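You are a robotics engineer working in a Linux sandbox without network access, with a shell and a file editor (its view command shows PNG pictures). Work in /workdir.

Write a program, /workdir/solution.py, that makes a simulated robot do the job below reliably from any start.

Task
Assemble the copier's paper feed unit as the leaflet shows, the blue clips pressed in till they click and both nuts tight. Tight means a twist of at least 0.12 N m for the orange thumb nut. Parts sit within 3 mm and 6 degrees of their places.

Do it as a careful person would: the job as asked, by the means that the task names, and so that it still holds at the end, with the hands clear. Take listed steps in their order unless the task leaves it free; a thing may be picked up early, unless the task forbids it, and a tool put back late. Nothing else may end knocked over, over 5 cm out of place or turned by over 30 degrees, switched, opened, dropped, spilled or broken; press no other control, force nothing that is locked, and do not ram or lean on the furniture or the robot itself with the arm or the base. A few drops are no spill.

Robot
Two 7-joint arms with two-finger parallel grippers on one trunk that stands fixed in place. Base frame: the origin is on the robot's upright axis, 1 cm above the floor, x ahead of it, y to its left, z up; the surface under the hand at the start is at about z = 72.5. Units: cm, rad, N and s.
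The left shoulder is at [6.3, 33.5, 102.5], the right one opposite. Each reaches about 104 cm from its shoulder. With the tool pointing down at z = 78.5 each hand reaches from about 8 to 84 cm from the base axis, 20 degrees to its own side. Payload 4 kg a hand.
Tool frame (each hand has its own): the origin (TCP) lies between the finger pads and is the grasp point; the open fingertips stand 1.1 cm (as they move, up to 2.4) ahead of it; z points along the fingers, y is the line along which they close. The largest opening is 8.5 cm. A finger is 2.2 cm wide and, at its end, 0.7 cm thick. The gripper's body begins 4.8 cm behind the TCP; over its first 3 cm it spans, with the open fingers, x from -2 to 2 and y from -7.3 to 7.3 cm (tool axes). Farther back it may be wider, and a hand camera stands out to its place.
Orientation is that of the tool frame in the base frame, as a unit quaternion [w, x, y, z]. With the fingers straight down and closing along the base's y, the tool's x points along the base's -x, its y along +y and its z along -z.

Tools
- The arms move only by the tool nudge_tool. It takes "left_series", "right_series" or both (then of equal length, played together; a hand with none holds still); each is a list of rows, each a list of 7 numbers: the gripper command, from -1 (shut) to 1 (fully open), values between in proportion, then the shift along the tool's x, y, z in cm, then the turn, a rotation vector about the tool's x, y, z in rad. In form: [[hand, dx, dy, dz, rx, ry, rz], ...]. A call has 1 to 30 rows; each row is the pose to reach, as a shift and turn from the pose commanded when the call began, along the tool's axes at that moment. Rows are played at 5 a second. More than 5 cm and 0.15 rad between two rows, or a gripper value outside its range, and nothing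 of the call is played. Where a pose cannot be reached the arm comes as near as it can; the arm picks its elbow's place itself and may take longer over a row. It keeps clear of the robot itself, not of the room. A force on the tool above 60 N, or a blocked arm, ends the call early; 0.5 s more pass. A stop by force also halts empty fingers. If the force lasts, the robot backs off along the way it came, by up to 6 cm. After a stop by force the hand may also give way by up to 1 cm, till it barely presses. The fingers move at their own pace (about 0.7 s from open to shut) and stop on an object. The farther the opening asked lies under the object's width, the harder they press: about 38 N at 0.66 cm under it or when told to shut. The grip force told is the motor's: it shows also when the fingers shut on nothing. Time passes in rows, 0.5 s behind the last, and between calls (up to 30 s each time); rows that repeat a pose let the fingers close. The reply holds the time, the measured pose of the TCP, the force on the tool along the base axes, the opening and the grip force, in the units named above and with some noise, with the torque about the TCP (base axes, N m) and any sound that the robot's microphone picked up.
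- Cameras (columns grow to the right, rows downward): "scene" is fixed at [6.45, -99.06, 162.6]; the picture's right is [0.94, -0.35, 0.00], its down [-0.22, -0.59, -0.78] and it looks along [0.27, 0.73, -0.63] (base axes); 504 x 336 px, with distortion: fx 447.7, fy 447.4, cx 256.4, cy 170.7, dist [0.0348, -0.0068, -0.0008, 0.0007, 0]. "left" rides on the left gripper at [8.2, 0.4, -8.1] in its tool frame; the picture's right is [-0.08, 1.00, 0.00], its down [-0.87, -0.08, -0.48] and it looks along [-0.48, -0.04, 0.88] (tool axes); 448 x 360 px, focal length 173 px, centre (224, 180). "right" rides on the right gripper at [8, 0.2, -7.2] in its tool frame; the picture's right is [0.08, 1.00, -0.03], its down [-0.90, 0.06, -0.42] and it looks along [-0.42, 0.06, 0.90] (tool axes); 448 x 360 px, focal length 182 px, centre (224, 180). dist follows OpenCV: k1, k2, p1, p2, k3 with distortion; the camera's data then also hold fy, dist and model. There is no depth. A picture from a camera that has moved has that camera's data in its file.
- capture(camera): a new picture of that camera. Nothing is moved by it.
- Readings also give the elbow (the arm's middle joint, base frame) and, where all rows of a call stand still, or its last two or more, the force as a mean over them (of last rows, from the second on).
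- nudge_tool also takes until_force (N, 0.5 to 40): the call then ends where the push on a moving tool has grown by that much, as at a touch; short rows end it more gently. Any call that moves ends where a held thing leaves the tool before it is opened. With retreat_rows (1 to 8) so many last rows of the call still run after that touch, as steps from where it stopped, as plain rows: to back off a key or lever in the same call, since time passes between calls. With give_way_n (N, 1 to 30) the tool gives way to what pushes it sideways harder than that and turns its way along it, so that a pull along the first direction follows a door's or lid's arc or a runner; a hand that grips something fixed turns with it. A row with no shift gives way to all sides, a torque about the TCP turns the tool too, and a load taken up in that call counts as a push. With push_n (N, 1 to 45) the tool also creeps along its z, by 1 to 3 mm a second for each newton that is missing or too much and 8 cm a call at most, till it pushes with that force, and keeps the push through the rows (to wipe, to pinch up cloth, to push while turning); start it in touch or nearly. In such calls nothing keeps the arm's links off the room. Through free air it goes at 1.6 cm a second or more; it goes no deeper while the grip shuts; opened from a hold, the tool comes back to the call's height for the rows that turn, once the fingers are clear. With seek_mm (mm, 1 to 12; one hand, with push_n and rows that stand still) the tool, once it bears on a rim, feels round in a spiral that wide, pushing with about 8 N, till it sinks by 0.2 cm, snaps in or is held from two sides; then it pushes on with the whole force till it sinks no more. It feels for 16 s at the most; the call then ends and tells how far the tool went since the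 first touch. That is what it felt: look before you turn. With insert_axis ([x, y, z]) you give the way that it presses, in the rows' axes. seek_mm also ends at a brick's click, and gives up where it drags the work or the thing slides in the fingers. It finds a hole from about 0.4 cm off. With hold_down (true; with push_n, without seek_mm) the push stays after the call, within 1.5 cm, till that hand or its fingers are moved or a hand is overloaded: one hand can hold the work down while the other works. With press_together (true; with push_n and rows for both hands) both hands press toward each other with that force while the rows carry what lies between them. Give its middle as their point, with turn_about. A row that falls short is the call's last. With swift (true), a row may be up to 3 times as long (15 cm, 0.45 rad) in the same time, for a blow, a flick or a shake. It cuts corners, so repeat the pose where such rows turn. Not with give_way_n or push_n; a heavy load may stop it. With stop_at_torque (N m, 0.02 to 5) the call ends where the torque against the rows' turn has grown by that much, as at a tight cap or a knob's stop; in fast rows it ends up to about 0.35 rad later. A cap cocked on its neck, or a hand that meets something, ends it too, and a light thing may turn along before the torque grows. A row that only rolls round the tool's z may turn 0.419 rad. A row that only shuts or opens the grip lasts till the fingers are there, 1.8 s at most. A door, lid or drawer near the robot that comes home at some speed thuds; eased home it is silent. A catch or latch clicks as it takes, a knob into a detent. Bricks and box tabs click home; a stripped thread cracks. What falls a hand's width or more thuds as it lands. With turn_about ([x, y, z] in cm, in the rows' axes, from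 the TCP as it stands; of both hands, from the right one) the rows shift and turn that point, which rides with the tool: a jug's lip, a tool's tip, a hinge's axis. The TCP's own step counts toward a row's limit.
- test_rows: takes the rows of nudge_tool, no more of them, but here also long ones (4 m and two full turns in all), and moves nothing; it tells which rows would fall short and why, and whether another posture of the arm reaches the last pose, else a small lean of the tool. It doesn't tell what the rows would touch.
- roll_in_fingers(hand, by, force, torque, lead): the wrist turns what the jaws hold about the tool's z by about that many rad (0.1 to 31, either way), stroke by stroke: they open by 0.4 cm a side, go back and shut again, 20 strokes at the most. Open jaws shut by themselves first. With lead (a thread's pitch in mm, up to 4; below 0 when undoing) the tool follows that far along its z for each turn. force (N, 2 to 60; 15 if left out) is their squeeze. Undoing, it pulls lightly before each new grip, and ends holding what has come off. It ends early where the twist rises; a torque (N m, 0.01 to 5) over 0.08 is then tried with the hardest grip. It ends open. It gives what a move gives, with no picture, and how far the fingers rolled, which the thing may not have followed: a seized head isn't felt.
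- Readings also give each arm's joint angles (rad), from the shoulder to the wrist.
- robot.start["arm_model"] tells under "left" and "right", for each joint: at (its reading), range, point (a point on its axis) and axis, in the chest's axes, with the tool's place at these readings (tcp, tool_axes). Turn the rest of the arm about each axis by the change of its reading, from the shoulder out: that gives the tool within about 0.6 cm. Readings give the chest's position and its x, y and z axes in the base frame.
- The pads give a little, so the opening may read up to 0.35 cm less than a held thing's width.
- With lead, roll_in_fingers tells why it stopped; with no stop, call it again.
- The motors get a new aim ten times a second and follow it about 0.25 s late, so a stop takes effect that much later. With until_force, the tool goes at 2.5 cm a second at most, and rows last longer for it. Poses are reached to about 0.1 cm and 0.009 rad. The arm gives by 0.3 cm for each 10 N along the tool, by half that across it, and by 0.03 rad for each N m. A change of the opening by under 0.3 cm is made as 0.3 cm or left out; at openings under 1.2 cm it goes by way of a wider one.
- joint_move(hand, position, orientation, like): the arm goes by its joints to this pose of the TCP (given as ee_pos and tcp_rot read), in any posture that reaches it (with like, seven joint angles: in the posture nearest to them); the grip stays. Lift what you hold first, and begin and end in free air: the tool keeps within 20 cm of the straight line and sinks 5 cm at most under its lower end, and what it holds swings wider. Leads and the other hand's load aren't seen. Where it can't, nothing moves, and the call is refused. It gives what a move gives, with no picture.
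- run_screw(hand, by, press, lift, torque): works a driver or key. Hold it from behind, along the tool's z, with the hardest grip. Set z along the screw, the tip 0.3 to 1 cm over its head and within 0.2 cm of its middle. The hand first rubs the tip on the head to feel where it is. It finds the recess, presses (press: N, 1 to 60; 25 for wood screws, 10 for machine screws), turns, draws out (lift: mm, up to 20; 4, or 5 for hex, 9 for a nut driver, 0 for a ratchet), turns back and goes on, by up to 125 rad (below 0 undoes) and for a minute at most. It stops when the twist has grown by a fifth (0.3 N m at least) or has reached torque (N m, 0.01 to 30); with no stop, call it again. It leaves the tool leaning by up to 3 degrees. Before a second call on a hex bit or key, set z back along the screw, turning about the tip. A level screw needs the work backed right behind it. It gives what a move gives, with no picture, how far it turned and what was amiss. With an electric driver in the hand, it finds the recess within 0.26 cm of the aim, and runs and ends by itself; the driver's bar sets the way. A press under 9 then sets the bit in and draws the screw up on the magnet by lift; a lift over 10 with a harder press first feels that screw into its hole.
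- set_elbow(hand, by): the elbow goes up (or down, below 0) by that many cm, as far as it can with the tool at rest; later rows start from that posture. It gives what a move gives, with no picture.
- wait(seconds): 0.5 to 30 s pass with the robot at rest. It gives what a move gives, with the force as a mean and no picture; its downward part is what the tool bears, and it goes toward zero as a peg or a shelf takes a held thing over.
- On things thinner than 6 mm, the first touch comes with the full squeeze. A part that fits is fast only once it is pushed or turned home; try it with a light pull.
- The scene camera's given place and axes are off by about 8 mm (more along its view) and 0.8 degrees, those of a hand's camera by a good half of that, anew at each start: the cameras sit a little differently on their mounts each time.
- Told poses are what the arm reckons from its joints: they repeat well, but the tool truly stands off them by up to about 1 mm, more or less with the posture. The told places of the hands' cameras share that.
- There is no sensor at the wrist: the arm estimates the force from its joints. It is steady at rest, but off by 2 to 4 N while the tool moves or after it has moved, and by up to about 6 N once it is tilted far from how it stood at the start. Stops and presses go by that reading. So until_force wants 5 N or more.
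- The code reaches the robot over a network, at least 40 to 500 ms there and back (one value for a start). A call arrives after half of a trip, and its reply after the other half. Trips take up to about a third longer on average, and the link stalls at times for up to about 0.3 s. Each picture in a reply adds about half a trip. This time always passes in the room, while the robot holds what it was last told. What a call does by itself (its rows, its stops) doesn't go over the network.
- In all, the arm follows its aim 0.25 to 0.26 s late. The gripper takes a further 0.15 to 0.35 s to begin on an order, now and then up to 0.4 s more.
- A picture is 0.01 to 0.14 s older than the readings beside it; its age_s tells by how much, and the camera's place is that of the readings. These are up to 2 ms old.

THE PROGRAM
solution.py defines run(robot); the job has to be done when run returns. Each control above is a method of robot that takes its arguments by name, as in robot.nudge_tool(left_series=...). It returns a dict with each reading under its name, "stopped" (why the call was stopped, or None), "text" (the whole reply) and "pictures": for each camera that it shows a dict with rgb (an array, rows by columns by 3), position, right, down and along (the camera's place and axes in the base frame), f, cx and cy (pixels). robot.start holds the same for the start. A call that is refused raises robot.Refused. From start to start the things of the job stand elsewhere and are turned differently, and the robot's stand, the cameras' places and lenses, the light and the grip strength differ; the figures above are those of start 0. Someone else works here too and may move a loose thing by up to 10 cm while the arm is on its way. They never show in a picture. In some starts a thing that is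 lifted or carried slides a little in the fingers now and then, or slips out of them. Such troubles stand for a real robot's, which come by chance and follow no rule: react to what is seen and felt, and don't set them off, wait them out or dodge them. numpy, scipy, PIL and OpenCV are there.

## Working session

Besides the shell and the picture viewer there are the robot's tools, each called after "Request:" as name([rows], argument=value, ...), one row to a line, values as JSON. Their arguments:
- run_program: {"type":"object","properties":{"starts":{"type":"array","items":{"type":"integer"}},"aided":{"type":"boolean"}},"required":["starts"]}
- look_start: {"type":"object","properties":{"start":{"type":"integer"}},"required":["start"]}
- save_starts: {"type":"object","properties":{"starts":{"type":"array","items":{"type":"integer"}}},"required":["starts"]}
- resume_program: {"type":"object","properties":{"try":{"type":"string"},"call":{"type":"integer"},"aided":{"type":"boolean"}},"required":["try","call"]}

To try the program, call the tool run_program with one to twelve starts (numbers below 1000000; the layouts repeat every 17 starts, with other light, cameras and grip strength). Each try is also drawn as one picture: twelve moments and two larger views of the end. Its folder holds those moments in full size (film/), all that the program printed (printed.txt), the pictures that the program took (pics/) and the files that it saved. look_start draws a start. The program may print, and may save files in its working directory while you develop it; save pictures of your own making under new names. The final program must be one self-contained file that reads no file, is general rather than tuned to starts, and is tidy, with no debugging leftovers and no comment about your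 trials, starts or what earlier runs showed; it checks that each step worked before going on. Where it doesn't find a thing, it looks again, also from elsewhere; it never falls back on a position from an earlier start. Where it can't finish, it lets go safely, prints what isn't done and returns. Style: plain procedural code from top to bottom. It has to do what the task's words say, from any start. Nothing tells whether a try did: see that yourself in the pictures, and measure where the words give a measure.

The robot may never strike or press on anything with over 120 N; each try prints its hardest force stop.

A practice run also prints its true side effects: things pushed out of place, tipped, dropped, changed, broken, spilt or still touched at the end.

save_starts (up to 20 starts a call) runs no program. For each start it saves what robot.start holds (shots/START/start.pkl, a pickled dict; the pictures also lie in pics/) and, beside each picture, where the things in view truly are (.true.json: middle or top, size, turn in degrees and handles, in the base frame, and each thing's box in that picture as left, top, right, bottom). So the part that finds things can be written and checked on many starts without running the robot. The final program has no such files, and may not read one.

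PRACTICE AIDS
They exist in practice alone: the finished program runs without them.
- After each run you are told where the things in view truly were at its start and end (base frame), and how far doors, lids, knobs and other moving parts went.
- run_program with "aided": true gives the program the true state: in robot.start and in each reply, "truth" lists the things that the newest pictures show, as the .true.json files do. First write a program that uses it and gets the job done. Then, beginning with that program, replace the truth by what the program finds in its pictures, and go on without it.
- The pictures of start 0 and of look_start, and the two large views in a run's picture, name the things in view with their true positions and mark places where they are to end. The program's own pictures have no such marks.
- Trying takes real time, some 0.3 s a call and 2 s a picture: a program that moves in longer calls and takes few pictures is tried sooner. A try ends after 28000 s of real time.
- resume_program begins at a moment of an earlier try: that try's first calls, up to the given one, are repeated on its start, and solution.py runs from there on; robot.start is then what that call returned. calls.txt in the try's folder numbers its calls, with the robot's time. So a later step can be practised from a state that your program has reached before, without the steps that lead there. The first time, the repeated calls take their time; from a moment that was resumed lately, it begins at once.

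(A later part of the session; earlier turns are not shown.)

```bash
cd /workdir && cat src/s3*.py src/s4*.py | cut -c1-125 | tail -c +29400
```

```text
 cv2.MORPH_OPEN, np.ones((31, 1))), np.ones((3, 3)))
    size = span(body.high[:2].max() + 1.5, CELL)
    score, spots = 0, []
    for yaw in np.arange(0, np.pi, 0.5 / body.high.max()):
        gap = outside(body, apply(turn(Z * yaw), grid(size, size, [body.low[2] * 0.7 + body.high[2] * 0.3])))
        inner, outer = gap < 0.05, (gap > 0.3) & (gap < 1.0)
        kernel = (inner / inner.sum() - outer / outer.sum()).reshape(len(size), -1)
        score = np.maximum(score, cv2.filter2D(like, -1, kernel).ravel())
    x, y = grid(MAP_X, MAP_Y).T / job.scale
    score *= (y > -23.5) & ((y < 19) | (abs(x) > 25))  # neither past the table's edge nor on the leaflet
    if cue == "warm":
        score[(abs(x) > 39) | (y > 14.5)] *= 0.35  # the table is about as warm as cork
    if kind == "guide":
        score[y < -19] = 0  # the floor shows as a grey strip past the table's edge
    if kind == "spring" and job.setbacks < 4:
        score[(abs(x + 33.8) < 5.5) & (abs(y + 17.3) < 1.6)] = 0  # the lettering on the board looks like coils
    while len(spots) < count and score.max() > 0.04:
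        spots.append(cells[score.argmax()])
        score[norm(cells - spots[-1], axis=1) < max(1.5, body.high.max() + 0.3)] = 0
    return spots


def clearest(views, spot):
    ranked = sorted(((clarity(view, spot[None])[0], view) for view in views), key=lambda pair: -pair[0])
    return [view for clear, view in ranked[:3] if clear >= 0.1 * ranked[0][0]]


def least_score(kind):
    return CUES[kind][3] * 0.9 ** np.clip(job.setbacks - 1, 0, 3)


def promise(part):
    """A part's score, less where one was sought in vain."""
    near = 5 if part.kind in LONG else 1.2
    times = sum(other.kind == part.kind and norm(at(other.pose) - at(part.pose)) < near for other in job.in_vain)
    return part.score * 0.7 ** min(times, 2)


def take_stock(views, floors=(0,), spots=()):
    """Adds to the known parts those that are missing and show in the pictures."""
    for kind in CUES:
        missing = len(SEATS[kind]) - sum(part.kind == kind for part in job.parts)
        if missing and views:
            likely = [spot for cue, floor in product(CUES[kind][0].split(" or "), floors)
                      for spot in likely_spots(kind, cue, views, missing + (2 if kind in LONG else 3), floor)]
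            found = [recognise(kind, spot, clearest(views, spot)) for spot in [*likely, *spots]]
            for part in sorted(found, key=lambda part: -promise(part) * np.sqrt(part.agree)):
                core = at(part.pose) + 0.6 * Z * (kind in ROUND)  # a peg or a stud may stand in these
                if missing and promise(part) > least_score(kind) and not neighbours(core, 0.25):
                    job.parts.append(part)
                    missing -= 1
            for view in views:
                view.maps.clear()
            log("stock", kind, sorted([round(float(p.score), 1) for p in found])[::-1][:6], missing)


def look_at(arm, target, distance, asides=(0.0,), lean=0.0):
    """Pictures of a place, taken from the first side that the hand can reach; none if there is no such side."""
    make_room(arm)
    arm.opening = 8.5
    for more, yaw in product((0, -0.25, 0.25, -0.5, 0.5), (np.pi, arm.side * np.pi / 2, -arm.side * np.pi / 2, 0)):
        poses = [viewpoint(arm, target, yaw, lean + more, distance, aside) for aside in asides]
        if all(in_range(arm, pose) and hand_fits(arm, pose, 8.5, 0.8) for pose in poses) and try_travel(arm, poses[0]):
            return [snap(arm)] + [snap(arm) for pose in poses[1:] if try_travel(arm, pose)]
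    return []


def survey():
    """Finds all the loose parts anew."""
    views = []
    for arm in job.arms[::-1]:
        for x, rows in ((7, (-17, -3, 11)), (21, (11, -3, -17)), (35, (-17, -3, 11))):
            for y in rows:
                views += look_at(arm, apply(job.frame.pose, [-arm.side * x, y, 0]), 22)
    job.parts = [part for part in job.parts if part.seat is not None]
    take_stock(views)


def nearest_arms(spot):
    return sorted(job.arms, key=lambda arm: norm(spot - arm.shoulder))


def look_closely(spot, distance, aside):
    """Two pictures of a spot, by the nearer hand if it can."""
    for arm, farther in product(nearest_arms(spot), (0, 3, 7)):
        views = look_at(arm, spot, distance + farther, (-aside, aside))
        if views:
            return views
    return []


def loose(kind):
    return [part for part in job.parts if part.kind == kind and part.seat is None]


def loose_neighbours(part, radius):
    return [other for other in neighbours(at(part.pose), radius, part)
            if other is not job.frame and other.seat is None and other.kind not in LONG]


def forget(part):
    job.parts, job.last_seen = [other for other in job.parts if other is not part], at(part.pose)


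def below(spot):
    return np.r_[spot[:2], job.frame.pose[2, 3]]


def inspect(part):
    """Looks closely at a loose part and gives it as it lies now. After a setback, it also looks round the part."""
    views = look_closely(at(part.pose), 15.5 + 0.3 * part.shape.high.max(), 0.15 if part.kind == "spring" else 0.28)
    forget(part)
    seen = views and recognise(part.kind, below(at(part.pose)), views, [part.pose])
    log("inspect", part.kind, job.count, seen and (apply(inv(job.frame.pose), at(seen.pose)).round(2).tolist(), rest_of(seen)
    if not seen or seen.score < 0.8 * least_score(part.kind):
        job.in_vain.append(part)
    if not seen or seen.score < least_score(part.kind):
        raise Setback(f"the {part.kind} is not where it was")
    job.parts.append(seen)
    if job.setbacks:
        for other in loose_neighbours(seen, 5):
            forget(other)
        take_stock(views)
    return seen


def search_frame(kind):
    """Looks closely for a part that has fallen into the frame or onto it."""
    corners = apply(job.frame.pose, grid([-7, 7], [-5, 2], [2]))
    views = [view for corner in corners for view in look_closely(corner, 21, 0.2)]
    spots = {"glint": grid(span(12, 2), span(6, 2), [0.3]), "pale": grid(span(4, 2), span(4, 2), [3, 4.5, 6])}
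    take_stock(views, (0.6, 2.2, 3.8, 5.4), apply(job.frame.pose, spots.get(CUES[kind][0], np.zeros((0, 3)))))


def search(kind):
    """Looks for a missing part round where it was last seen, then everywhere. Now and then the frame comes first."""
    frame_first = job.setbacks % 3 == 2
    if job.setbacks < 3:
        take_stock([view for ahead in (-6, 6) for view in look_closely(below(job.last_seen) + X * ahead, 23, 0.25)])
    if not loose(kind) and frame_first:
        search_frame(kind)
    if not loose(kind):
        survey()
    if not loose(kind) and not frame_first:
        search_frame(kind)
    if not loose(kind):
        raise Setback(f"no {kind} is to be seen")
```

```bash
cd /workdir && cat src/s5*.py
```

```text
# ---------------------------------------------------------------- choosing a grip

PINCHES = {  # best first: closing axis, width, the point between the pads, how far the tips may go past it
    "spring": [(Y, 1.32, (0, 0, 0.15), 0.55), (Y, 1.32, (0, 0, 0.4), 0.3)],
    "pad": [(Y, 1.8, (0, 0, z), 0.45) for z in (0, -0.25)] + [(Z, 0.6, (0, 0, 0), 0.3), (X, 4.0, (0, 0, 0), 0.45)],
    "bearing": [(X, 1.51, (0, 0, 0.2), 0.6), (Y, 2.2, (0, 0, 0.2), 0.6), (Z, 1.8, (0, 0, 0), 0.4)],
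    "green shaft": [(Y, 2.58, (0.4, 0, 0), 0.8), (Y, 0.8, (3.7, 0, 0), 0.9)],
    "black shaft": [(Y, 0.8, (1.0, 0, 0), 1.0), (Y, 2.58, (4.2, 0, 0), 0.8), (Y, 0.8, (-1.5, 0, 0), 1.0)],
    "clip": [(Y, 1.76, (0, 0, 0.65), 0.65), (Y, 3.0, (0, 0, -0.24), 0.4), (X, 1.36, (0, 0, -0.24), 0.4),
             (Z, 1.92, (0, 0, 0), 0.4)],
    "guide": [(Y, 0.38, (x, 0, 0.35), 0.42) for x in (0, -2, 2)] + [(Y, 3.0, (x, 0, -0.38), 0.5) for x in (0, -2, 2)]
             + [(unit(Z - 0.15 * a * Y), 0.53, (0, 1.25 * a, -0.38), 0.4) for a in SIDES]
             + [(unit(Y + 0.55 * a * Z), 2.85, (0, -0.3 * a, 0.16), 0.3) for a in SIDES],
    "nut": [(Y, 1.98, (0, 0, 0.3), 0.5)],
}
HOVER = 5.0


def symmetries(kind):
    if kind in ROUND:
        return [turn(Z * k * np.pi / 6) for k in range(12)]
    if "shaft" in kind:
        return [turn(X * roll) for roll in (0, -0.2, 0.2, -0.4, 0.4)]
    return [np.eye(4), turn(Z * np.pi)]


def grips(part, pinches, leans):
    """The ways to take a part as it lies: for each, the tool's pose in the part's axes with the tips at the point."""
    found = []
    for (rank, (axis, width, point, depth)), same in product(enumerate(pinches), symmetries(part.kind)):
        axis, down = same[:3, :3] @ axis, -part.pose[2, :3]
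        signs = SIDES if "shaft" in part.kind or axis[2] else [1]
        for sign, lean in product(signs, np.unique(np.outer(SIDES, leans))):
            if abs(axis @ down) < (0.85 if part.kind == "guide" else 0.45):
                pose, along = shift(job.scale * np.array(point)), unit(down - axis * (axis @ down))
                pose[:3, :3] = np.c_[np.cross(sign * axis, along), sign * axis, along]
                if along[2] < -0.9 and "shaft" not in part.kind:
                    pose = turned(pose, swing(along, -Z))
                short = 0.35 * abs(np.sin(2 * lean)) * (part.kind != "spring")  # a finger's corner holds a flat face
                pose = backed(pose @ turn(Y * lean), fingertip(width * job.scale) + short)
                found.append(Record(pose=pose, width=width * job.scale, depth=depth * job.scale, cost=0.3 * rank))
    return found


def effort(arm, pose):
    """How awkward a pose is for an arm."""
    stretch = norm(wrist(arm, pose))
    failures = sum(norm(at(pose) - at(other)) < 8 and angle_of(inv(pose) @ other) < 0.65 for other in arm.failed)
    return (2 * lean_of(pose) + max(abs(twist(arm, pose)) - 1.8, 0) + 3 * max(across(arm, pose) - 0.85, 0)
            + 0.02 * stretch + 0.15 * max(stretch - 68, 0) + 2 * max(0.5 - bend(arm, pose), 0) + 2 * failures)


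def bites(arm, part, grip):
    """The tool's poses in the part's axes, deepest first, at which the open fingers find room round it."""
    fingers, found = make_shape(finger_solids(grip.width + 0.1), 0.4), []
    if hand_fits(arm, backed(part.pose @ grip.pose, HOVER - grip.depth), 8.5, 0.4):
        asides = [0] + [-0.3, 0.3, -0.6, 0.6] * (part.kind != "nut")
        for depth, aside in product(np.arange(grip.depth, 0.05, -0.07), asides):
            pose = grip.pose @ shift([aside, 0, depth])
            if gap_between(fingers, part.pose @ pose, part) > 0.04:
                found += [(abs(aside) / 2 - depth - spare / 3, pose, spare) for spare in (1.0, 0.5)]
    return (bite for _, *bite in sorted(found, key=lambda bite: bite[0])
            if hand_fits(arm, part.pose @ bite[0], grip.width + bite[1], 0.1, part))


def plan_move(part, targets, pinches, leans):
    """The easiest hand and grip that take a part to one of the targets, each given as (pose, cost); or None."""
    options, chance = [], np.random.default_rng(job.setbacks)
    for arm, grip in product(job.arms, grips(part, pinches, leans)):
        start = part.pose @ grip.pose
        if in_range(arm, start) and in_range(arm, backed(start, HOVER)):
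            ends = [(cost, pose @ same) for pose, cost in targets for same in symmetries(part.kind)]
            ends = [(cost + effort(arm, end @ grip.pose) + 0.1 * angle_of(inv(part.pose) @ end), end)
                    for cost, end in ends if lean_of(end @ grip.pose) < 1.1 and in_range(arm, end @ grip.pose)]
            ends = sorted(ends, key=lambda end: end[0])[:24]
            if ends:
                cost = grip.cost + effort(arm, start) + ends[0][0] + 0.5 * max(job.setbacks - 1, 0) * chance.random()
                options.append((cost, arm, grip, [end for _, end in ends]))
    tests = 0
    for _, arm, grip, ends in sorted(options, key=lambda option: option[0]):
        clear = ((pose, spare, end) for pose, spare in bites(arm, part, grip) for end in ends
                 if hand_fits(arm, end @ pose, grip.width + 0.6, 0.1, part))
        for pose, spare, end in islice(clear, 2 if tests < 24 else 0):
            start, tests = part.pose @ pose, tests + 1
            laden = Record(**{**vars(arm), "held": part, "in_hand": inv(pose), "width": grip.width})
            make_room(arm)
            if reachable(arm, route(arm, backed(start, HOVER)) + [start] + route(laden, end @ pose, start)):
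                return Record(arm=arm, part=part, grip=pose, width=grip.width, spare=spare, target=end)


def rest_of(part):
    """Which of its kind's ways of lying a part is nearest to."""
    return int(np.argmax([max((turn(rest) @ same)[2, :3] @ part.pose[2, :3] for same in symmetries(part.kind))
                          - 2 * (period is TIPS) for rest, period in RESTS[part.kind]]))


def later_effort(part, pose):
    """How awkward it will be to take a part aslant, which it needs unless it is upright in this pose."""
    if pose[2, 2] > 0.99:
        return 0
    side, lean = (pose[:, 2], 0.9) if pose[2, 2] > -0.99 else (pose[:, 0], 1.0)
    tool = shift(at(pose)) @ turn(Z * heading(side)) @ DOWN @ turn(Y * lean)
    near, far = backed(tool, 3), backed(tool, 3 + HOVER)
    return min([effort(arm, far) for arm in job.arms if in_range(arm, near) and in_range(arm, far)
                and hand_fits(arm, shift(Z * 0.7) @ near, 4, 0.2, part) and hand_fits(arm, far, 8.5, 0.7, part)],
               default=10)


def free_places(part, rest, period):
    """Poses, with their costs, in which the part would lie that way on a clear patch of the board."""
    spots = apply(job.frame.pose, grid(span(33, 1), np.arange(-14, 12), [0.4]))
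    room = np.min([outside(thing.shape, apply(inv(thing.pose), spots))
                   for thing in [job.frame, job.fixtures] + job.parts if thing is not part], 0)
    handy = np.mean([arm.shoulder for arm in job.arms], 0) + 40 * X
    cost = (0.5 * np.maximum(5 - room, 0) + 0.02 * norm(spots - at(part.pose), axis=1)
            + 0.03 * norm((spots - handy)[:, :2], axis=1) + 100 * (room < part.shape.high.max() + 0.5))
    height = -apply(turn(rest), part.shape.corners)[:, 2].min() - (0.1 if part.kind == "spring" else 0.4)
    places = []
    for _ in range(4):
        spot = spots[cost.argmin()]
        poses = [shift(spot + Z * height) @ turn(Z * yaw) @ turn(rest) for yaw in np.arange(12) * np.pi / 6]
        if cost.min() < 100:
            places += [(pose, cost.min() + (0 if period is TIPS else later_effort(part, pose))) for pose in poses]
        cost[norm(spots - spot, axis=1) < 8] = 200
    return places


def plan_righting(part):
    """A move that sets the part down nearer to upright."""
    leans = [0] if part.kind in LONG else [0.25, 0.4] if part.kind == "spring" else [0.55, 0.7, 0.9, 1.0]
    for rest in RESTS[part.kind][:rest_of(part)]:
        plan = plan_move(part, free_places(part, *rest), PINCHES[part.kind], leans)
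        if plan:
            return plan


def plan_shifting(part):
    """A move that sets the part down the same way up where it is easier to take. A clip is held by its plate."""
    places = [(pose, cost + (norm(at(pose) - at(part.pose)) < 4))
              for pose, cost in free_places(part, *RESTS[part.kind][rest_of(part)])]
    return plan_move(part, places, PINCHES[part.kind][part.kind == "clip":], (0, 0.25, 0.5, 0.75))
```

```bash
cd /workdir && cat src/s6*.py
```

```text
# ---------------------------------------------------------------- taking and fitting a part

ENTRY = {  # how far above its seat a part can first touch, and below what height it has found its way in
    "spring": (0.8, 0.35), "pad": (0.5, 0.25), "bearing": (2.4, 0.4), "green shaft": (1.05, 0.42),
    "black shaft": (1.05, 0.3), "clip": (0.54, 0.38), "guide": (1.25, 0.35), "nut": (0.84, 0.6),
}
THREAD, PITCH, THREAD_TURN = 0.5, 0.08, 25.0  # how far a nut goes down, how far per turn, and the least it turns
GIVE = 0.047  # how far the arm's aim lies beyond what it presses on, for each newton
PATIENCE = 12  # setbacks in a row


def lift(arm, height):
    """Raises the held part, but does not pull on one that is fast."""
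    if not glide(arm, shift(Z * height) @ arm.pose, 0.5, until_force=9) and job.reply["stopped"]:
        raise Setback(f"the {arm.held.kind} is stuck")


def pick(plan):
    arm, part = plan.arm, plan.part
    arm.opening = 8.5
    travel(arm, backed(part.pose @ plan.grip, HOVER))
    if part.kind != "spring":  # its open coils show no clear outline from the side
        view = snap(arm)
        from_above = unit(at(camera(view)) - at(part.pose))[2] > 0.65
        seen = refine(part.shape, part.pose, [view], [0.15, 0.15, 0.005 if from_above else 0.15, 1e-4, 1e-4, 0.02],
                      screens=neighbours(at(part.pose), 4, part))
        log("hover", job.count, at(seen.pose) - at(part.pose), seen.agree, seen.score / part.score)
        if seen.agree < 0.55 * part.agree or norm(at(seen.pose) - at(part.pose)) > 0.4:
            raise Setback(f"the {part.kind} has moved")
        part.pose = seen.pose
    grasp, arm.opening = part.pose @ plan.grip, plan.width + plan.spare
    play(arm, [arm.pose] + path(arm, [backed(grasp, 2.5)], 1.5))
    if not glide(arm, grasp, 0.5, until_force=8) and norm(at(measured(arm)) - at(grasp)) > 0.2:
        raise Setback(f"the fingers met something beside the {part.kind}")
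    squeeze, dent = 0.9, 0.35
    if part.kind == "pad" and plan.width > 3:  # end to end it bows, so the grip is light and must not drag on the board
        squeeze, dent = 0.2, 1.0
        glide(arm, backed(grasp, -0.6), 0.15, until_force=6)
        glide(arm, backed(arm.pose, 0.32))
    width = set_opening(arm, max(plan.width - squeeze, 0))
    log("grip", width, plan.width, float(reading(arm, "gripper_force")))
    if not -dent < width - plan.width < 0.15 or width < 0.2 or reading(arm, "gripper_force") < 1:
        set_opening(arm, max(width + 0.4, plan.width + plan.spare))
        job.in_vain.append(part)
        forget(part)
        raise Setback(f"the fingers missed the {part.kind}")
    arm.held, arm.width, arm.taken_from = part, width, part.pose
    arm.in_hand = shift(at(inv(measured(arm)) @ grasp) * [1, 0, 1]) @ inv(plan.grip)
    lift(arm, 1.5)


def check_hold(arm):
    """Measures how the part sits in the fingers, and gives the picture."""
    part, view = arm.held, snap(arm)
    in_tool = [Record(**{**vars(view), "tool": np.eye(4)})]
    firm = refine(part.shape, arm.in_hand, in_tool, [0.012, 0.012, 0.012, 0.002, 0.002, 0.002])
    most_tilt, least_slide, least_agree = (0.15, -0.1, 0.55) if part.kind in LONG else (0, 0.1, 0.75)
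    pivot = shift(Z * arm.in_hand[2, 3])
    tilted = [pivot @ turn(Y * tilt) @ inv(pivot) @ arm.in_hand for tilt in span(most_tilt, 0.015)]
    sunk = best(sweep(part.shape, tilted, in_tool, -np.arange(least_slide, 0.8, 0.03)[:, None] * view.tool[2, :3]))
    slid = refine(part.shape, sunk.pose, in_tool, [0.012, 0.012, 0.1, 0.002, 0.02, 0.002])
    fit = slid if slid.score > 1.1 * firm.score + 0.7 and slid.agree > max(firm.agree + 0.1, least_agree) else firm
    log("hold", view.n, *[(at(f.pose - arm.in_hand).round(2).tolist(), round(float(turn_of(f.pose @ inv(arm.in_hand))[1]), 2), round(float(f.score), 1), round(float(f.agree), 2)) for f in (firm, slid)], "SLID" if fit is slid else "", truly(Record(**{**vars(part), "pose": view.tool @ fit.pose})))
    arm.in_hand, part.pose = fit.pose, view.tool @ fit.pose
    return view


def aim(arm, seat):
    """The tool's pose that puts the held part in its seat, by one picture of both the part and the frame."""
    view = check_hold(arm)

    def moved(x):
        return shift(at(seat)) @ nudged(x) @ shift(-at(seat))

    x, agree = adjust([(view, frame_outline)], lambda x: [inv(camera(view)) @ moved(x) @ job.frame.pose],
                      [0.1] * 3 + [0.002, 0.002, 0.005], (6, 4, 3, 2, 1.5))
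    log("frame", x, agree)
    if agree[0] < 0.42 or norm(x[:3]) > 0.4:
        job.frame_known = False
        raise Setback("the frame has moved")
    goal = moved(x) @ seat @ inv(arm.in_hand)
    if not hand_fits(arm, goal, arm.width, -0.2):
        raise Setback(f"the {arm.held.kind} sits badly in the fingers")
    return goal


def lower(arm, goal):
    """Goes down toward the goal till something bears, and gives the height left."""
    glide(arm, shift(-Z * 0.35) @ goal, 0.15, until_force=6)
    log("lowered", at(measured(arm)) - at(goal))
    return measured(arm)[2, 3] - goal[2, 3]


def feel_rim(arm, goal, entry):
    """Touches the rim beside a shallow seat with the held part, and gives the goal at its true height."""
    beside = goal @ shift(Y * 0.45)
    glide(arm, shift(Z * (entry + 0.4)) @ beside)
    goal = shift(Z * np.clip(lower(arm, beside) - entry, -0.3, 0.3)) @ goal
    log("rim", at(goal)[2] - at(beside)[2])
    glide(arm, shift(Z * (entry + 0.25)) @ goal @ shift(Y * 0.45))
    return goal


def circle(pose, radius):
    return [shift([radius * np.cos(a), radius * np.sin(a), 0]) @ pose for a in np.arange(10) * 0.7]


def feel_in(arm, goal, enough):
    """Lowers the held part. While it bears on a rim, it circles under a light push till it sinks in."""
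    height = lower(arm, goal)
    for radius in (0.06, 0.1, 0.14, 0.18, 0.23, 0.28, 0.34):
        if height < enough or clicked():
            break
        play(arm, circle(shift(Z * (height - 0.18)) @ goal, radius))
        log("ring", radius, at(measured(arm)) - at(goal), reading(arm, "wrist_force"))
        if measured(arm)[2, 3] - goal[2, 3] < height - 0.07:
            glide(arm, shift(Z * (height - 0.2)) @ goal)
            height = lower(arm, goal)
    return height < enough or clicked()


def let_go(arm):
    arm.held.pose, arm.held = measured(arm) @ arm.in_hand, None
    set_opening(arm, arm.width + 0.6)
    glide(arm, backed(arm.pose, HOVER), 1.0)


def clicked():
    return "snap" in job.sounds or "click" in job.sounds


def press_clip(arm):
    """Presses and eases off. Till the clip clicks, it does so again, harder and rocking it."""
    for force, radius in ((38, 0), (45, 0.15), (45, 0.3)):
        if not clicked():
            play(arm, circle(arm.pose, radius) * (1 + (radius > 0)) + [arm.pose], push_n=force)
            glide(arm, backed(arm.pose, GIVE * norm(reading(arm, "wrist_force"))), 0.5)
            log("push", force, job.sounds, reading(arm, "wrist_force"))
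    if not clicked():
        raise Setback("the clip did not click")


def tighten_nut(arm, goal, seat):
    """Runs the nut down its stud till the twist has risen twice, as a single rise may be noise."""
    lowest = np.r_[at(goal)[:2], seat[2, 3] + fingertip(arm.width) - 0.2 * job.scale]
    rolled, rises, misses = 0.0, 0, 0
    for _ in range(10):
        torque = 0.3 if rolled < 2 * THREAD_TURN else 0.2  # weak pads slip under the higher one
        job.reply = job.robot.roll_in_fingers(hand=arm.name, by=31, torque=torque, lead=10 * PITCH)
        rolled += job.reply["fingers rolled"]
        arm.pose, stopped = measured(arm), job.reply["stopped"] or ""
        log("roll", rolled, at(measured(arm)) - lowest, lowest[2] - goal[2, 3], job.reply["stopped"], job.reply.get("heard"), peek(arm))
        if "rose to the torque" in stopped or "turns too hard" in stopped:
            rises += 1 if rolled > THREAD_TURN else 0.5
        if rises >= 2:
            return
        misses += "nothing" in stopped
        if misses > 1:
            raise Setback("the nut came off its stud")
        set_opening(arm, arm.width + 0.8)
        play(arm, [shift(lowest + Z * max(THREAD - rolled * PITCH / (2 * np.pi), 0.1)) @ attitude(arm.pose)])
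    job.setbacks = PATIENCE
    raise Setback("the nut did not come tight")


def sits(part, views):
    """Whether the pictures show a part where it was put."""
    seen = refine(part.shape, part.pose, views, [0.05] * 3 + [0.01] * 3, screens=neighbours(at(part.pose), 12, part))
    log("sits", part.kind, job.count, at(seen.pose) - at(part.pose), seen.score, seen.agree, truly(part))
    return seen.agree > 0.35 and norm(at(seen.pose) - at(part.pose)) < 0.3


def fit_part(plan):
    arm, part = plan.arm, plan.part
    (entry, enough), job.sounds = job.scale * np.array(ENTRY[part.kind]), ""
    for _ in range(2):
        travel(arm, shift(Z * (entry + 1.5)) @ plan.target @ inv(arm.in_hand))
        goal = aim(arm, plan.target)
        glide(arm, shift(Z * (entry + 0.5)) @ goal, 0.5)
        goal = aim(arm, plan.target)
        if part.kind in ("pad", "clip", "nut"):
            goal = feel_rim(arm, goal, entry)
        glide(arm, shift(Z * (entry + 0.25)) @ goal)
        if feel_in(arm, goal, enough):
            break
        lift(arm, goal[2, 3] + entry + 1.5 - arm.pose[2, 3])
    else:
        raise Setback(f"the {part.kind} did not go in")
    if part.kind == "clip":
        press_clip(arm)
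    if part.kind == "nut":
        tighten_nut(arm, goal, plan.target)
    let_go(arm)
    part.pose, part.slack = goal @ arm.in_hand, 0.25 * ("shaft" in part.kind)
    if not (part.kind in ("clip", "nut") or sits(part, [snap(arm)])
            or sits(part, look_closely(at(part.pose), 16, 0.2) or [snap(arm)])):
        forget(part)
        raise Setback(f"the {part.kind} is not in its seat")
    part.pose, part.seat = plan.target, min(SEATS[part.kind], key=lambda seat: norm(at(seat_pose(seat) - plan.target)))


def set_down(arm, place):
    travel(arm, shift(Z * 1.5) @ place @ inv(arm.in_hand))
    check_hold(arm)
    goal = shift(-Z * 0.2) @ place @ inv(arm.in_hand)
    glide(arm, shift(Z * 0.8) @ goal, 0.5)
    if lower(arm, goal) > 0.4:
        lower(arm, goal)
    let_go(arm)


def holding(arm):
    return arm.held and abs(reading(arm, "gripper_width") - arm.width) < 0.25


def recover(arm):
    """Frees a hand after a setback: what it holds goes back where it lay, and what it lost counts as missing."""
    with suppress(*job.mishaps):
        if holding(arm):
            lift(arm, 3)
            set_down(arm, arm.taken_from)
    with suppress(*job.mishaps):
        if holding(arm):
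            glide(arm, shift(below(at(arm.pose)) - at(arm.pose)) @ arm.pose, 0.3, until_force=6)
    with suppress(*job.mishaps):
        if arm.held:
            part, arm.held = arm.held, None
            part.pose = measured(arm) @ arm.in_hand
            forget(part)
            set_opening(arm, arm.width + 0.6)
        if arm.pose[2, 3] < job.frame.pose[2, 3] + 12:
            glide(arm, backed(arm.pose, 3), 1.0)


# ---------------------------------------------------------------- the job

def seat_pose(seat):
    return job.frame.pose @ shift(job.scale * np.array(seat))


def open_seats(kind):
    return [seat_pose(seat) for seat in SEATS[kind] if all(part.seat != seat for part in job.parts)]


def advance(kind):
    """Fits one part of this kind, or makes one move that is needed before that."""
    if not job.frame_known:
        find_frame()
        survey()
    if not loose(kind):
        search(kind)
    part = inspect(loose(kind)[-1 - job.setbacks // 2 % len(loose(kind))])
    seats = [(seat, 0.05 * norm(at(seat) - at(part.pose))) for seat in open_seats(kind)]
    pinches = PINCHES[kind] if kind in LONG + ROUND else PINCHES[kind][:1]
    plan = rest_of(part) == 0 and plan_move(part, seats, pinches, [0] if kind == "nut" else [0, 0.2])
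    if plan:
        log("plan fit", plan.arm.name, at(inv(plan.grip)), split(plan.arm, part.pose @ plan.grip)[3:], split(plan.arm, plan.target @ plan.grip)[3:])
        pick(plan)
        fit_part(plan)
        return
    first, second = (plan_shifting, plan_righting) if job.setbacks % 3 == 2 else (plan_righting, plan_shifting)
    plan, others = first(part) or second(part), loose_neighbours(part, 3.5)
    if not plan and others:
        plan = plan_shifting(inspect(others[job.setbacks % len(others)]))
    if not plan:
        raise Setback(f"no hand can take the {kind}")
    log("plan move", plan.part.kind, plan.arm.name, plan.width, at(inv(plan.grip)), split(plan.arm, plan.part.pose @ plan.grip)[3:], split(plan.arm, plan.target @ plan.grip))
    pick(plan)
    set_down(plan.arm, plan.target)


def assemble():
    """Fits the parts in the leaflet's order, and stops at the first kind that cannot be fitted."""
    for kind in SEATS:
        for _ in range(18 + 6 * len(SEATS[kind])):
            if not open_seats(kind) or job.setbacks >= PATIENCE:
                break
            checkpoint(kind)
            try:
                advance(kind)
                job.setbacks = 0
            except job.mishaps as setback:
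                log("SETBACK", setback)
                print(f"Setback: {setback}.")
                job.setbacks, job.trouble = job.setbacks + 1, setback
                for arm in job.arms:
                    recover(arm)
        if open_seats(kind):
            return


def run(robot):
    set_up(robot)
    assemble()
    for arm in job.arms:
        with suppress(*job.mishaps):
            park(arm)
    left = [f"{len(open_seats(kind))} x {kind}" for kind in SEATS if open_seats(kind)]
    print(f"Not fitted: {', '.join(left)} ({job.trouble})." if left else "The feed unit is assembled.")
```

```bash
cd /workdir && cat dev/x11.py dev/rep.sh; cat dev/dbg.py | head -120; ls runs | tail -8
```

```text
# drops over the frame
DROPS = {}
_open_seats, _fit_part = open_seats, fit_part
def open_seats(kind):
    return _open_seats(kind)
def fit_part(plan):
    arm, kind = plan.arm, plan.part.kind
    if not DROPS:
        DROPS.update([{"clip": 2, "nut": 2}, {"nut": 3, "green shaft": 1, "black shaft": 1}, {"bearing": 2, "pad": 1, "clip": 1}][int(job.frame.pose[0, 3]) % 3])
    if DROPS.get(kind):
        DROPS[kind] -= 1
        rng = np.random.default_rng(int(abs(job.frame.pose[0, 3]) * 1e4) + job.calls)
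        off = np.array([rng.normal() * (0.5 if kind in LONG else 1.2), rng.uniform(-2.2, 2.2), ENTRY[kind][0] + 1.5])
        goal = shift(job.frame.pose[:3, :3] @ off) @ plan.target @ inv(arm.in_hand)
        while not (hand_fits(arm, goal, arm.width + 1.2, 0.5) and fits(arm.held.shape, goal @ arm.in_hand, 0.5, arm.held)): goal = shift(Z * 0.5) @ goal
        travel(arm, goal); log("INJECT", kind, off); job.setbacks = 0; job.in_vain = []
        set_opening(arm, arm.width + 1.2); set_opening(arm, arm.width + 1.2); set_opening(arm, 0)
    _fit_part(plan)
#!/bin/bash
# rep.sh RUN : short report
cd /workdir/runs
for d in $1_start*; do
  echo "$d: $(tail -1 $d/log.txt | cut -c1-60) moves $(grep -c 'plan move' $d/log.txt) minElbow $(grep -o ' E [0-9]*' $d/moves.txt | sort -k2n | head -1) $(grep -o 'hardest press[^,}]*' $d/moves.txt | tail -1) rings $(grep -c ' ring ' $d/log.txt) slid $(grep -c SLID $d/log.txt)"
  grep -h -E "INJECT|SETBACK|contorted| now " $d/log.txt | cut -c1-110 | head -${2:-8} | sed 's/^/    /'
  echo "    rolls $(grep ' roll ' $d/log.txt | awk '{printf "%s%s ", $4, (/rose/?"!":(/too hard/?"h":(/None None/?"":"?")))}')"
done

import pickle, time
np.set_printoptions(suppress=True, linewidth=170, precision=3)
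job.count = 0
job.tag = ""
def log(*a):
    with open("log.txt", "a") as f: print("%.0f c%d" % (job.reply.get("clock", 0), job.calls), *[round(float(x), 2) if isinstance(x, (float, np.floating)) else x for x in a], file=f)
def snap(arm):
    r = job.robot.capture(camera=arm.name)
    job.count += 1
    job.truth = r.get("truth") or []
    pickle.dump(dict(pic=r["pictures"][arm.name], truth=job.truth, tag=job.tag, reply={k: v for k, v in job.reply.items() if k not in ("pictures", "truth")},
                     arm={k: v for k, v in vars(arm).items() if k not in ("held", "shapes")}, frame=(job.frame.pose, job.scale),
                     held=arm.held and {k: v for k, v in vars(arm.held).items() if k not in ("shape", "views")},
                     parts=[{k: v for k, v in vars(p).items() if k not in ("shape", "views")} for p in job.parts]), open("v%03d.pkl" % job.count, "wb"))
    v = make_view(arm, r["pictures"][arm.name]); v.n = job.count
    return v
job.calls = 0
class Counted:
    def __init__(self, robot): self.r = robot; self.start = robot.start; self.Refused = robot.Refused
    def __getattr__(self, name):
        def f(**kw):
            job.calls += 1
            r = getattr(self.r, name)(**kw)
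            if name in ("nudge_tool", "roll_in_fingers", "wait", "joint_move"):
                h = kw.get("hand") or ("left" if "left_series" in kw else "right")
                opts = {k: v for k, v in kw.items() if "series" not in k}
                extra = {k: v for k, v in r.items() if v and not k.startswith(("left_", "right_", "chest")) and "joints allow" not in k and k not in ("text", "clock", "pictures", "truth") and not k.startswith("stopped ")}
                if "as was asked" in extra.get("stopped", ""): extra["stopped"] = "touch"
                with open("moves.txt", "a") as o:
                    print(job.calls, r.get("clock"), h[0], name[:5], len(kw.get(h + "_series", [])), opts or "", np.round(apply(inv(job.frame.pose), r[h + "_ee_pos"]), 2), "F", r[h + "_wrist_force"], "w", r[h + "_gripper_width"], r[h + "_gripper_force"], "q", np.round(r[h + "_joint angles"], 1).tolist(), "E", round(r[h + "_elbow"][2]), extra or "", file=o)
            elif name == "test_rows" and "fall short" in r["text"]:
                with open("moves.txt", "a") as o: print(job.calls, "test", r["text"][:170], file=o)
            return r
        return f

def checkpoint(tag):
    job.tag = tag
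    log("==", tag, "cpu", round(time.process_time()))
NAMES={'pad spring':'spring','cork separation pad':'pad','white bearing':'bearing','green pick roller shaft':'green shaft','black transport roller shaft':'black shaft','paper guide':'guide','blue bearing clip':'clip','orange thumb nut':'nut'}
def truly(p):
    mid = apply(p.pose, (p.shape.low + p.shape.high) / 2)
    ts = [t for t in job.truth if NAMES.get(t["name"]) == p.kind]
    if not ts: return "T?"
    t = min(ts, key=lambda t: norm(t["centre"] - mid))
    return "T%s t%d" % ((t["centre"] - mid).round(1).tolist(), t["tilt"])
_survey, _run = survey, run
def survey():
    tag, job.tag = job.tag, "survey"; _survey(); job.tag = tag
def run(robot):
    _run(Counted(robot))
    log("END", [k for k in SEATS if open_seats(k)])
    if "extra" in globals(): extra()
def peek(arm):
    snap(arm)
    return [(t["name"][:6], np.round(apply(inv(job.frame.pose), t["centre"]), 1).tolist(), int(t["yaw"]), int(t["tilt"])) for t in job.truth if ("nut" in t["name"] and norm(t["centre"] - at(arm.pose)) < 6) or "guide" in t["name"]]
_log = log
def log(*a):
    if a[0] == "SETBACK" and not isinstance(a[1], Setback):
        import traceback; a += (traceback.format_exc(),)
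    _log(*a)
035_start403
035_start404
036_start408
036_start409
036_start411
036_start413
036_start414
036_start418
```

```bash
cd /workdir && grep -n -E "SETBACK|DROP|drop|checkpoint|CHECK|inspect|plan " runs/036_start409/log.txt | cut -c1-260 | tail -70
```

```text
108:392 c307 inspect clip 83 ([20.24, -15.84, 0.64], 1, 96, 5.7, 0.63, 'T[0.1, -0.1, 0.0] t96')
109:392 c308 plan move clip right 1.68 [-0.514 -0.     3.074] [-0.223  0.663  0.     0.091] [ 33.381 -28.747  77.272   0.98   -0.      0.      2.165]
115:420 c326 inspect clip 87 ([18.03, -13.07, 0.91], 0, 0, 7.3, 0.56, 'T[-0.0, -0.1, -0.0] t0')
116:420 c327 plan fit right [-0.     0.     2.444] [ 0.    -0.     0.     1.312] [ 0.     0.    -0.     0.857]
120:439 c337 SETBACK the clip slipped
122:449 c346 inspect clip 90 ([8.64, -19.62, 0.07], 1, 96, 5.6, 0.54, 'T[0.0, -0.1, 0.0] t96')
125:449 c347 plan move clip right 2.86 [0.226 0.    2.14 ] [ 0.039  0.247 -0.    -0.68 ] [ 32.223 -18.257  76.987  -0.217   0.125   0.      0.439]
131:474 c365 inspect clip 94 ([9.93, -14.01, 0.64], 1, 96, 5.6, 0.55, 'T[0.0, -0.0, 0.0] t96')
132:474 c366 plan move clip right 1.68 [-0.514  0.     3.074] [-0.614  0.336  0.     0.387] [56.501 -5.824 77.272  0.98  -0.     0.     1.681]
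138:504 c385 inspect clip 98 ([-3.84, 11.15, 0.91], 0, 0, 6.6, 0.66, 'T[0.0, -0.1, -0.0] t0')
139:504 c386 plan fit right [ 0.    -0.     2.444] [ 0.    -0.     0.     0.937] [-0.    -0.     0.     0.913]
143:521 c396 SETBACK the clip slipped
145:529 c404 inspect clip 101 ([30.14, -13.32, 0.64], 1, 96, 5.8, 0.58, 'T[-0.0, -0.1, 0.0] t96')
148:529 c405 plan move clip right 1.68 [-0.514 -0.     3.074] [ 0.538  0.447 -0.    -0.471] [56.579 -7.822 77.272  0.98  -0.     0.     1.702]
154:561 c424 inspect clip 105 ([-1.89, 10.92, 0.91], 0, 0, 5.7, 0.6, 'T[0.0, -0.1, -0.0] t0')
155:561 c425 plan fit right [ 0.    -0.     2.444] [ 0.    -0.     0.     1.074] [-0.    -0.     0.     0.913]
169:608 c462 inspect clip 114 ([-3.36, 4.25, 1.49], 2, 180, 6.0, 0.65, 'T[0.0, -0.0, -0.0] t180')
170:608 c463 plan move clip right 1.3 [-0.543  0.     2.458] [ 0.102  0.228 -0.    -0.912] [36.226  2.048 77.38   0.125  0.217 -0.    -1.271]
176:641 c482 inspect clip 118 ([-11.02, -10.03, 0.91], 2, 180, 6.9, 0.73, 'T[-0.0, -0.0, -0.0] t180')
177:641 c483 plan move clip left 2.86 [-0.153  0.     2.524] [-0.607  0.349  0.    -1.367] [56.54  -2.925 76.79  -0.762  0.     0.     1.401]
183:677 c503 inspect clip 122 ([-3.07, 10.98, 0.64], 1, 96, 6.7, 0.59, 'T[-0.0, -0.1, 0.0] t96')
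184:677 c504 plan move clip right 1.68 [-0.211  0.     3.044] [ 0.999 -0.035  0.     1.701] [56.54  -6.634 77.367  0.68  -0.     0.    -1.671]
190:706 c523 inspect clip 126 ([-2.86, 11.01, 0.91], 0, 0, 5.7, 0.59, 'T[0.0, -0.1, -0.0] t0')
191:706 c524 plan fit right [ 0.    -0.     2.444] [ 0.    -0.     0.     1.012] [-0.    -0.     0.     0.857]
209:810 c620 inspect clip 153 ([-4.42, -14.08, 0.64], 1, 96, 6.1, 0.6, 'T[0.1, -0.1, 0.0] t96')
210:810 c621 plan move clip right 1.68 [-0.211  0.     2.834] [ 0.946  0.325 -0.     1.929] [33.983  6.847 77.204  0.589  0.34  -0.    -1.582]
216:846 c641 inspect clip 157 ([-16.97, -11.9, 0.92], 0, 0, 6.7, 0.74, 'T[-0.0, -0.1, -0.0] t0')
217:850 c643 plan fit right [ 0.3   -0.     2.444] [-0.    -0.     0.     1.102] [ 0.    0.   -0.   -1.95]
230:905 c682 inspect clip 166 ([-11.66, -0.06, 1.21], 1, 96, 4.0, 0.63, 'T[-0.1, -0.2, -0.0] t96')
231:905 c683 plan move clip left 2.86 [0.514 0.    2.253] [-0.24   0.069  0.     1.352] [56.54  -3.501 76.913 -0.25   0.     0.     1.041]
237:936 c702 inspect clip 170 ([-3.04, 10.94, 0.64], 1, 96, 6.1, 0.62, 'T[0.0, -0.1, 0.0] t96')
238:936 c703 plan move clip right 1.68 [-0.211  0.     2.834] [ 1.    -0.013  0.     1.711] [56.54  -6.502 77.204  0.68  -0.     0.    -1.671]
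244:968 c722 inspect clip 174 ([-3.03, 11.03, 0.92], 0, 0, 6.3, 0.61, 'T[0.0, -0.1, -0.0] t0')
245:968 c723 plan fit right [ 0.3   -0.     2.444] [ 0.    -0.     0.     1.005] [ 0.     0.    -0.    -1.912]
257:1009 c750 inspect guide 179 ([-22.19, 3.16, 1.43], 0, 0, 34.2, 0.82, 'T[0.0, -0.1, -0.0] t0')
258:1009 c751 plan fit left [-0.    0.    2.37] [ 0.     0.    -0.     1.255] [-0.    -0.     0.     0.722]
285:1075 c785 SETBACK the guide did not go in
289:1093 c799 inspect guide 187 ([-22.15, 3.18, 1.46], 0, 0, 34.3, 0.77, 'T[0.0, -0.1, -0.1] t0')
290:1093 c800 plan fit left [-0.    0.    2.37] [ 0.     0.    -0.     1.251] [-0.    -0.     0.     0.722]
317:1157 c834 SETBACK the guide did not go in
321:1174 c848 inspect guide 195 ([-22.1, 3.22, 1.46], 0, 0, 34.8, 0.83, 'T[-0.0, -0.1, -0.1] t0')
322:1174 c849 plan fit left [-0.    0.    2.37] [ 0.     0.    -0.     1.254] [-0.    -0.     0.     0.722]
349:1237 c883 SETBACK the guide did not go in
353:1254 c897 inspect guide 203 ([-22.09, 3.23, 1.43], 0, 0, 35.1, 0.82, 'T[-0.0, -0.1, -0.1] t0')
354:1258 c899 plan fit right [-0.    0.    2.37] [ 0.     0.    -0.     0.608] [ 0.     0.    -0.     1.036]
382:1325 c936 SETBACK the guide did not go in
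386:1347 c951 inspect guide 211 ([-22.11, 3.48, 1.71], 0, 0, 24.3, 0.63, 'T[0.0, -0.0, -0.3] t19')
387:1347 c952 plan fit left [ 0.   -0.    2.37] [-0.    0.    0.   -1.88] [ 0.     0.    -0.     0.722]
390:1359 c958 SETBACK the fingers missed the guide
393:1419 c991 inspect guide 222 ([-22.09, 3.55, 1.83], 0, 0, 23.3, 0.59, 'T[-0.1, -0.1, -0.4] t19')
394:1422 c993 plan fit right [-0.    0.    2.37] [-0.     0.     0.     0.609] [ 0.     0.    -0.     1.036]
397:1433 c999 SETBACK the fingers missed the guide
401:1497 c1063 inspect guide 243 ([-22.03, 4.18, 1.23], 0, 19, 25.1, 0.87, 'T[0.0, -0.1, -0.1] t21')
402:1497 c1064 plan fit left [0.066 0.    2.5  ] [ 0.198  0.323 -0.     1.186] [ 0.2    0.008 -0.     0.683]
429:1561 c1098 SETBACK the guide did not go in
433:1579 c1112 inspect guide 251 ([-21.99, 4.08, 1.36], 0, 0, 23.2, 0.58, 'T[0.0, -0.0, -0.2] t20')
434:1579 c1113 plan fit left [-0.    0.    2.37] [-0.     0.     0.    -1.978] [-0.    -0.     0.     0.722]
461:1648 c1148 SETBACK the guide did not go in
465:1670 c1163 inspect guide 259 ([-22.11, 4.1, 1.21], 0, 18, 26.1, 0.87, 'T[0.0, -0.2, -0.0] t21')
466:1670 c1164 plan fit left [ 0.   -0.    2.37] [-0.009  0.318  0.    -1.928] [ 0.     0.    -0.     0.722]
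493:1740 c1199 SETBACK the guide did not go in
497:1762 c1214 inspect guide 267 ([-22.08, 4.26, 1.21], 0, 24, 27.4, 0.82, 'T[0.0, -0.1, -0.1] t26')
498:1762 c1215 plan fit left [-0.066  0.     2.5  ] [ 0.225  0.416 -0.    -1.944] [-0.2   -0.008  0.     0.787]
525:1831 c1250 SETBACK the guide did not go in
529:1853 c1265 inspect guide 275 ([-22.07, 4.28, 1.21], 0, 24, 26.2, 0.73, 'T[0.0, -0.1, -0.1] t26')
530:1857 c1267 plan fit right [ 1.801 -0.     2.878] [ 0.225  0.401 -0.     0.846] [ 0.2    0.008 -0.     1.169]
560:1925 c1307 SETBACK the guide did not go in
564:1948 c1322 inspect guide 283 ([-22.14, 4.36, 1.17], 0, 24, 26.7, 0.82, 'T[0.0, -0.1, -0.1] t25')
565:1952 c1324 plan fit right [ 1.801 -0.     2.878] [ 0.225  0.409 -0.     0.844] [ 0.2    0.008 -0.     1.169]
595:2022 c1364 SETBACK the guide did not go in
```

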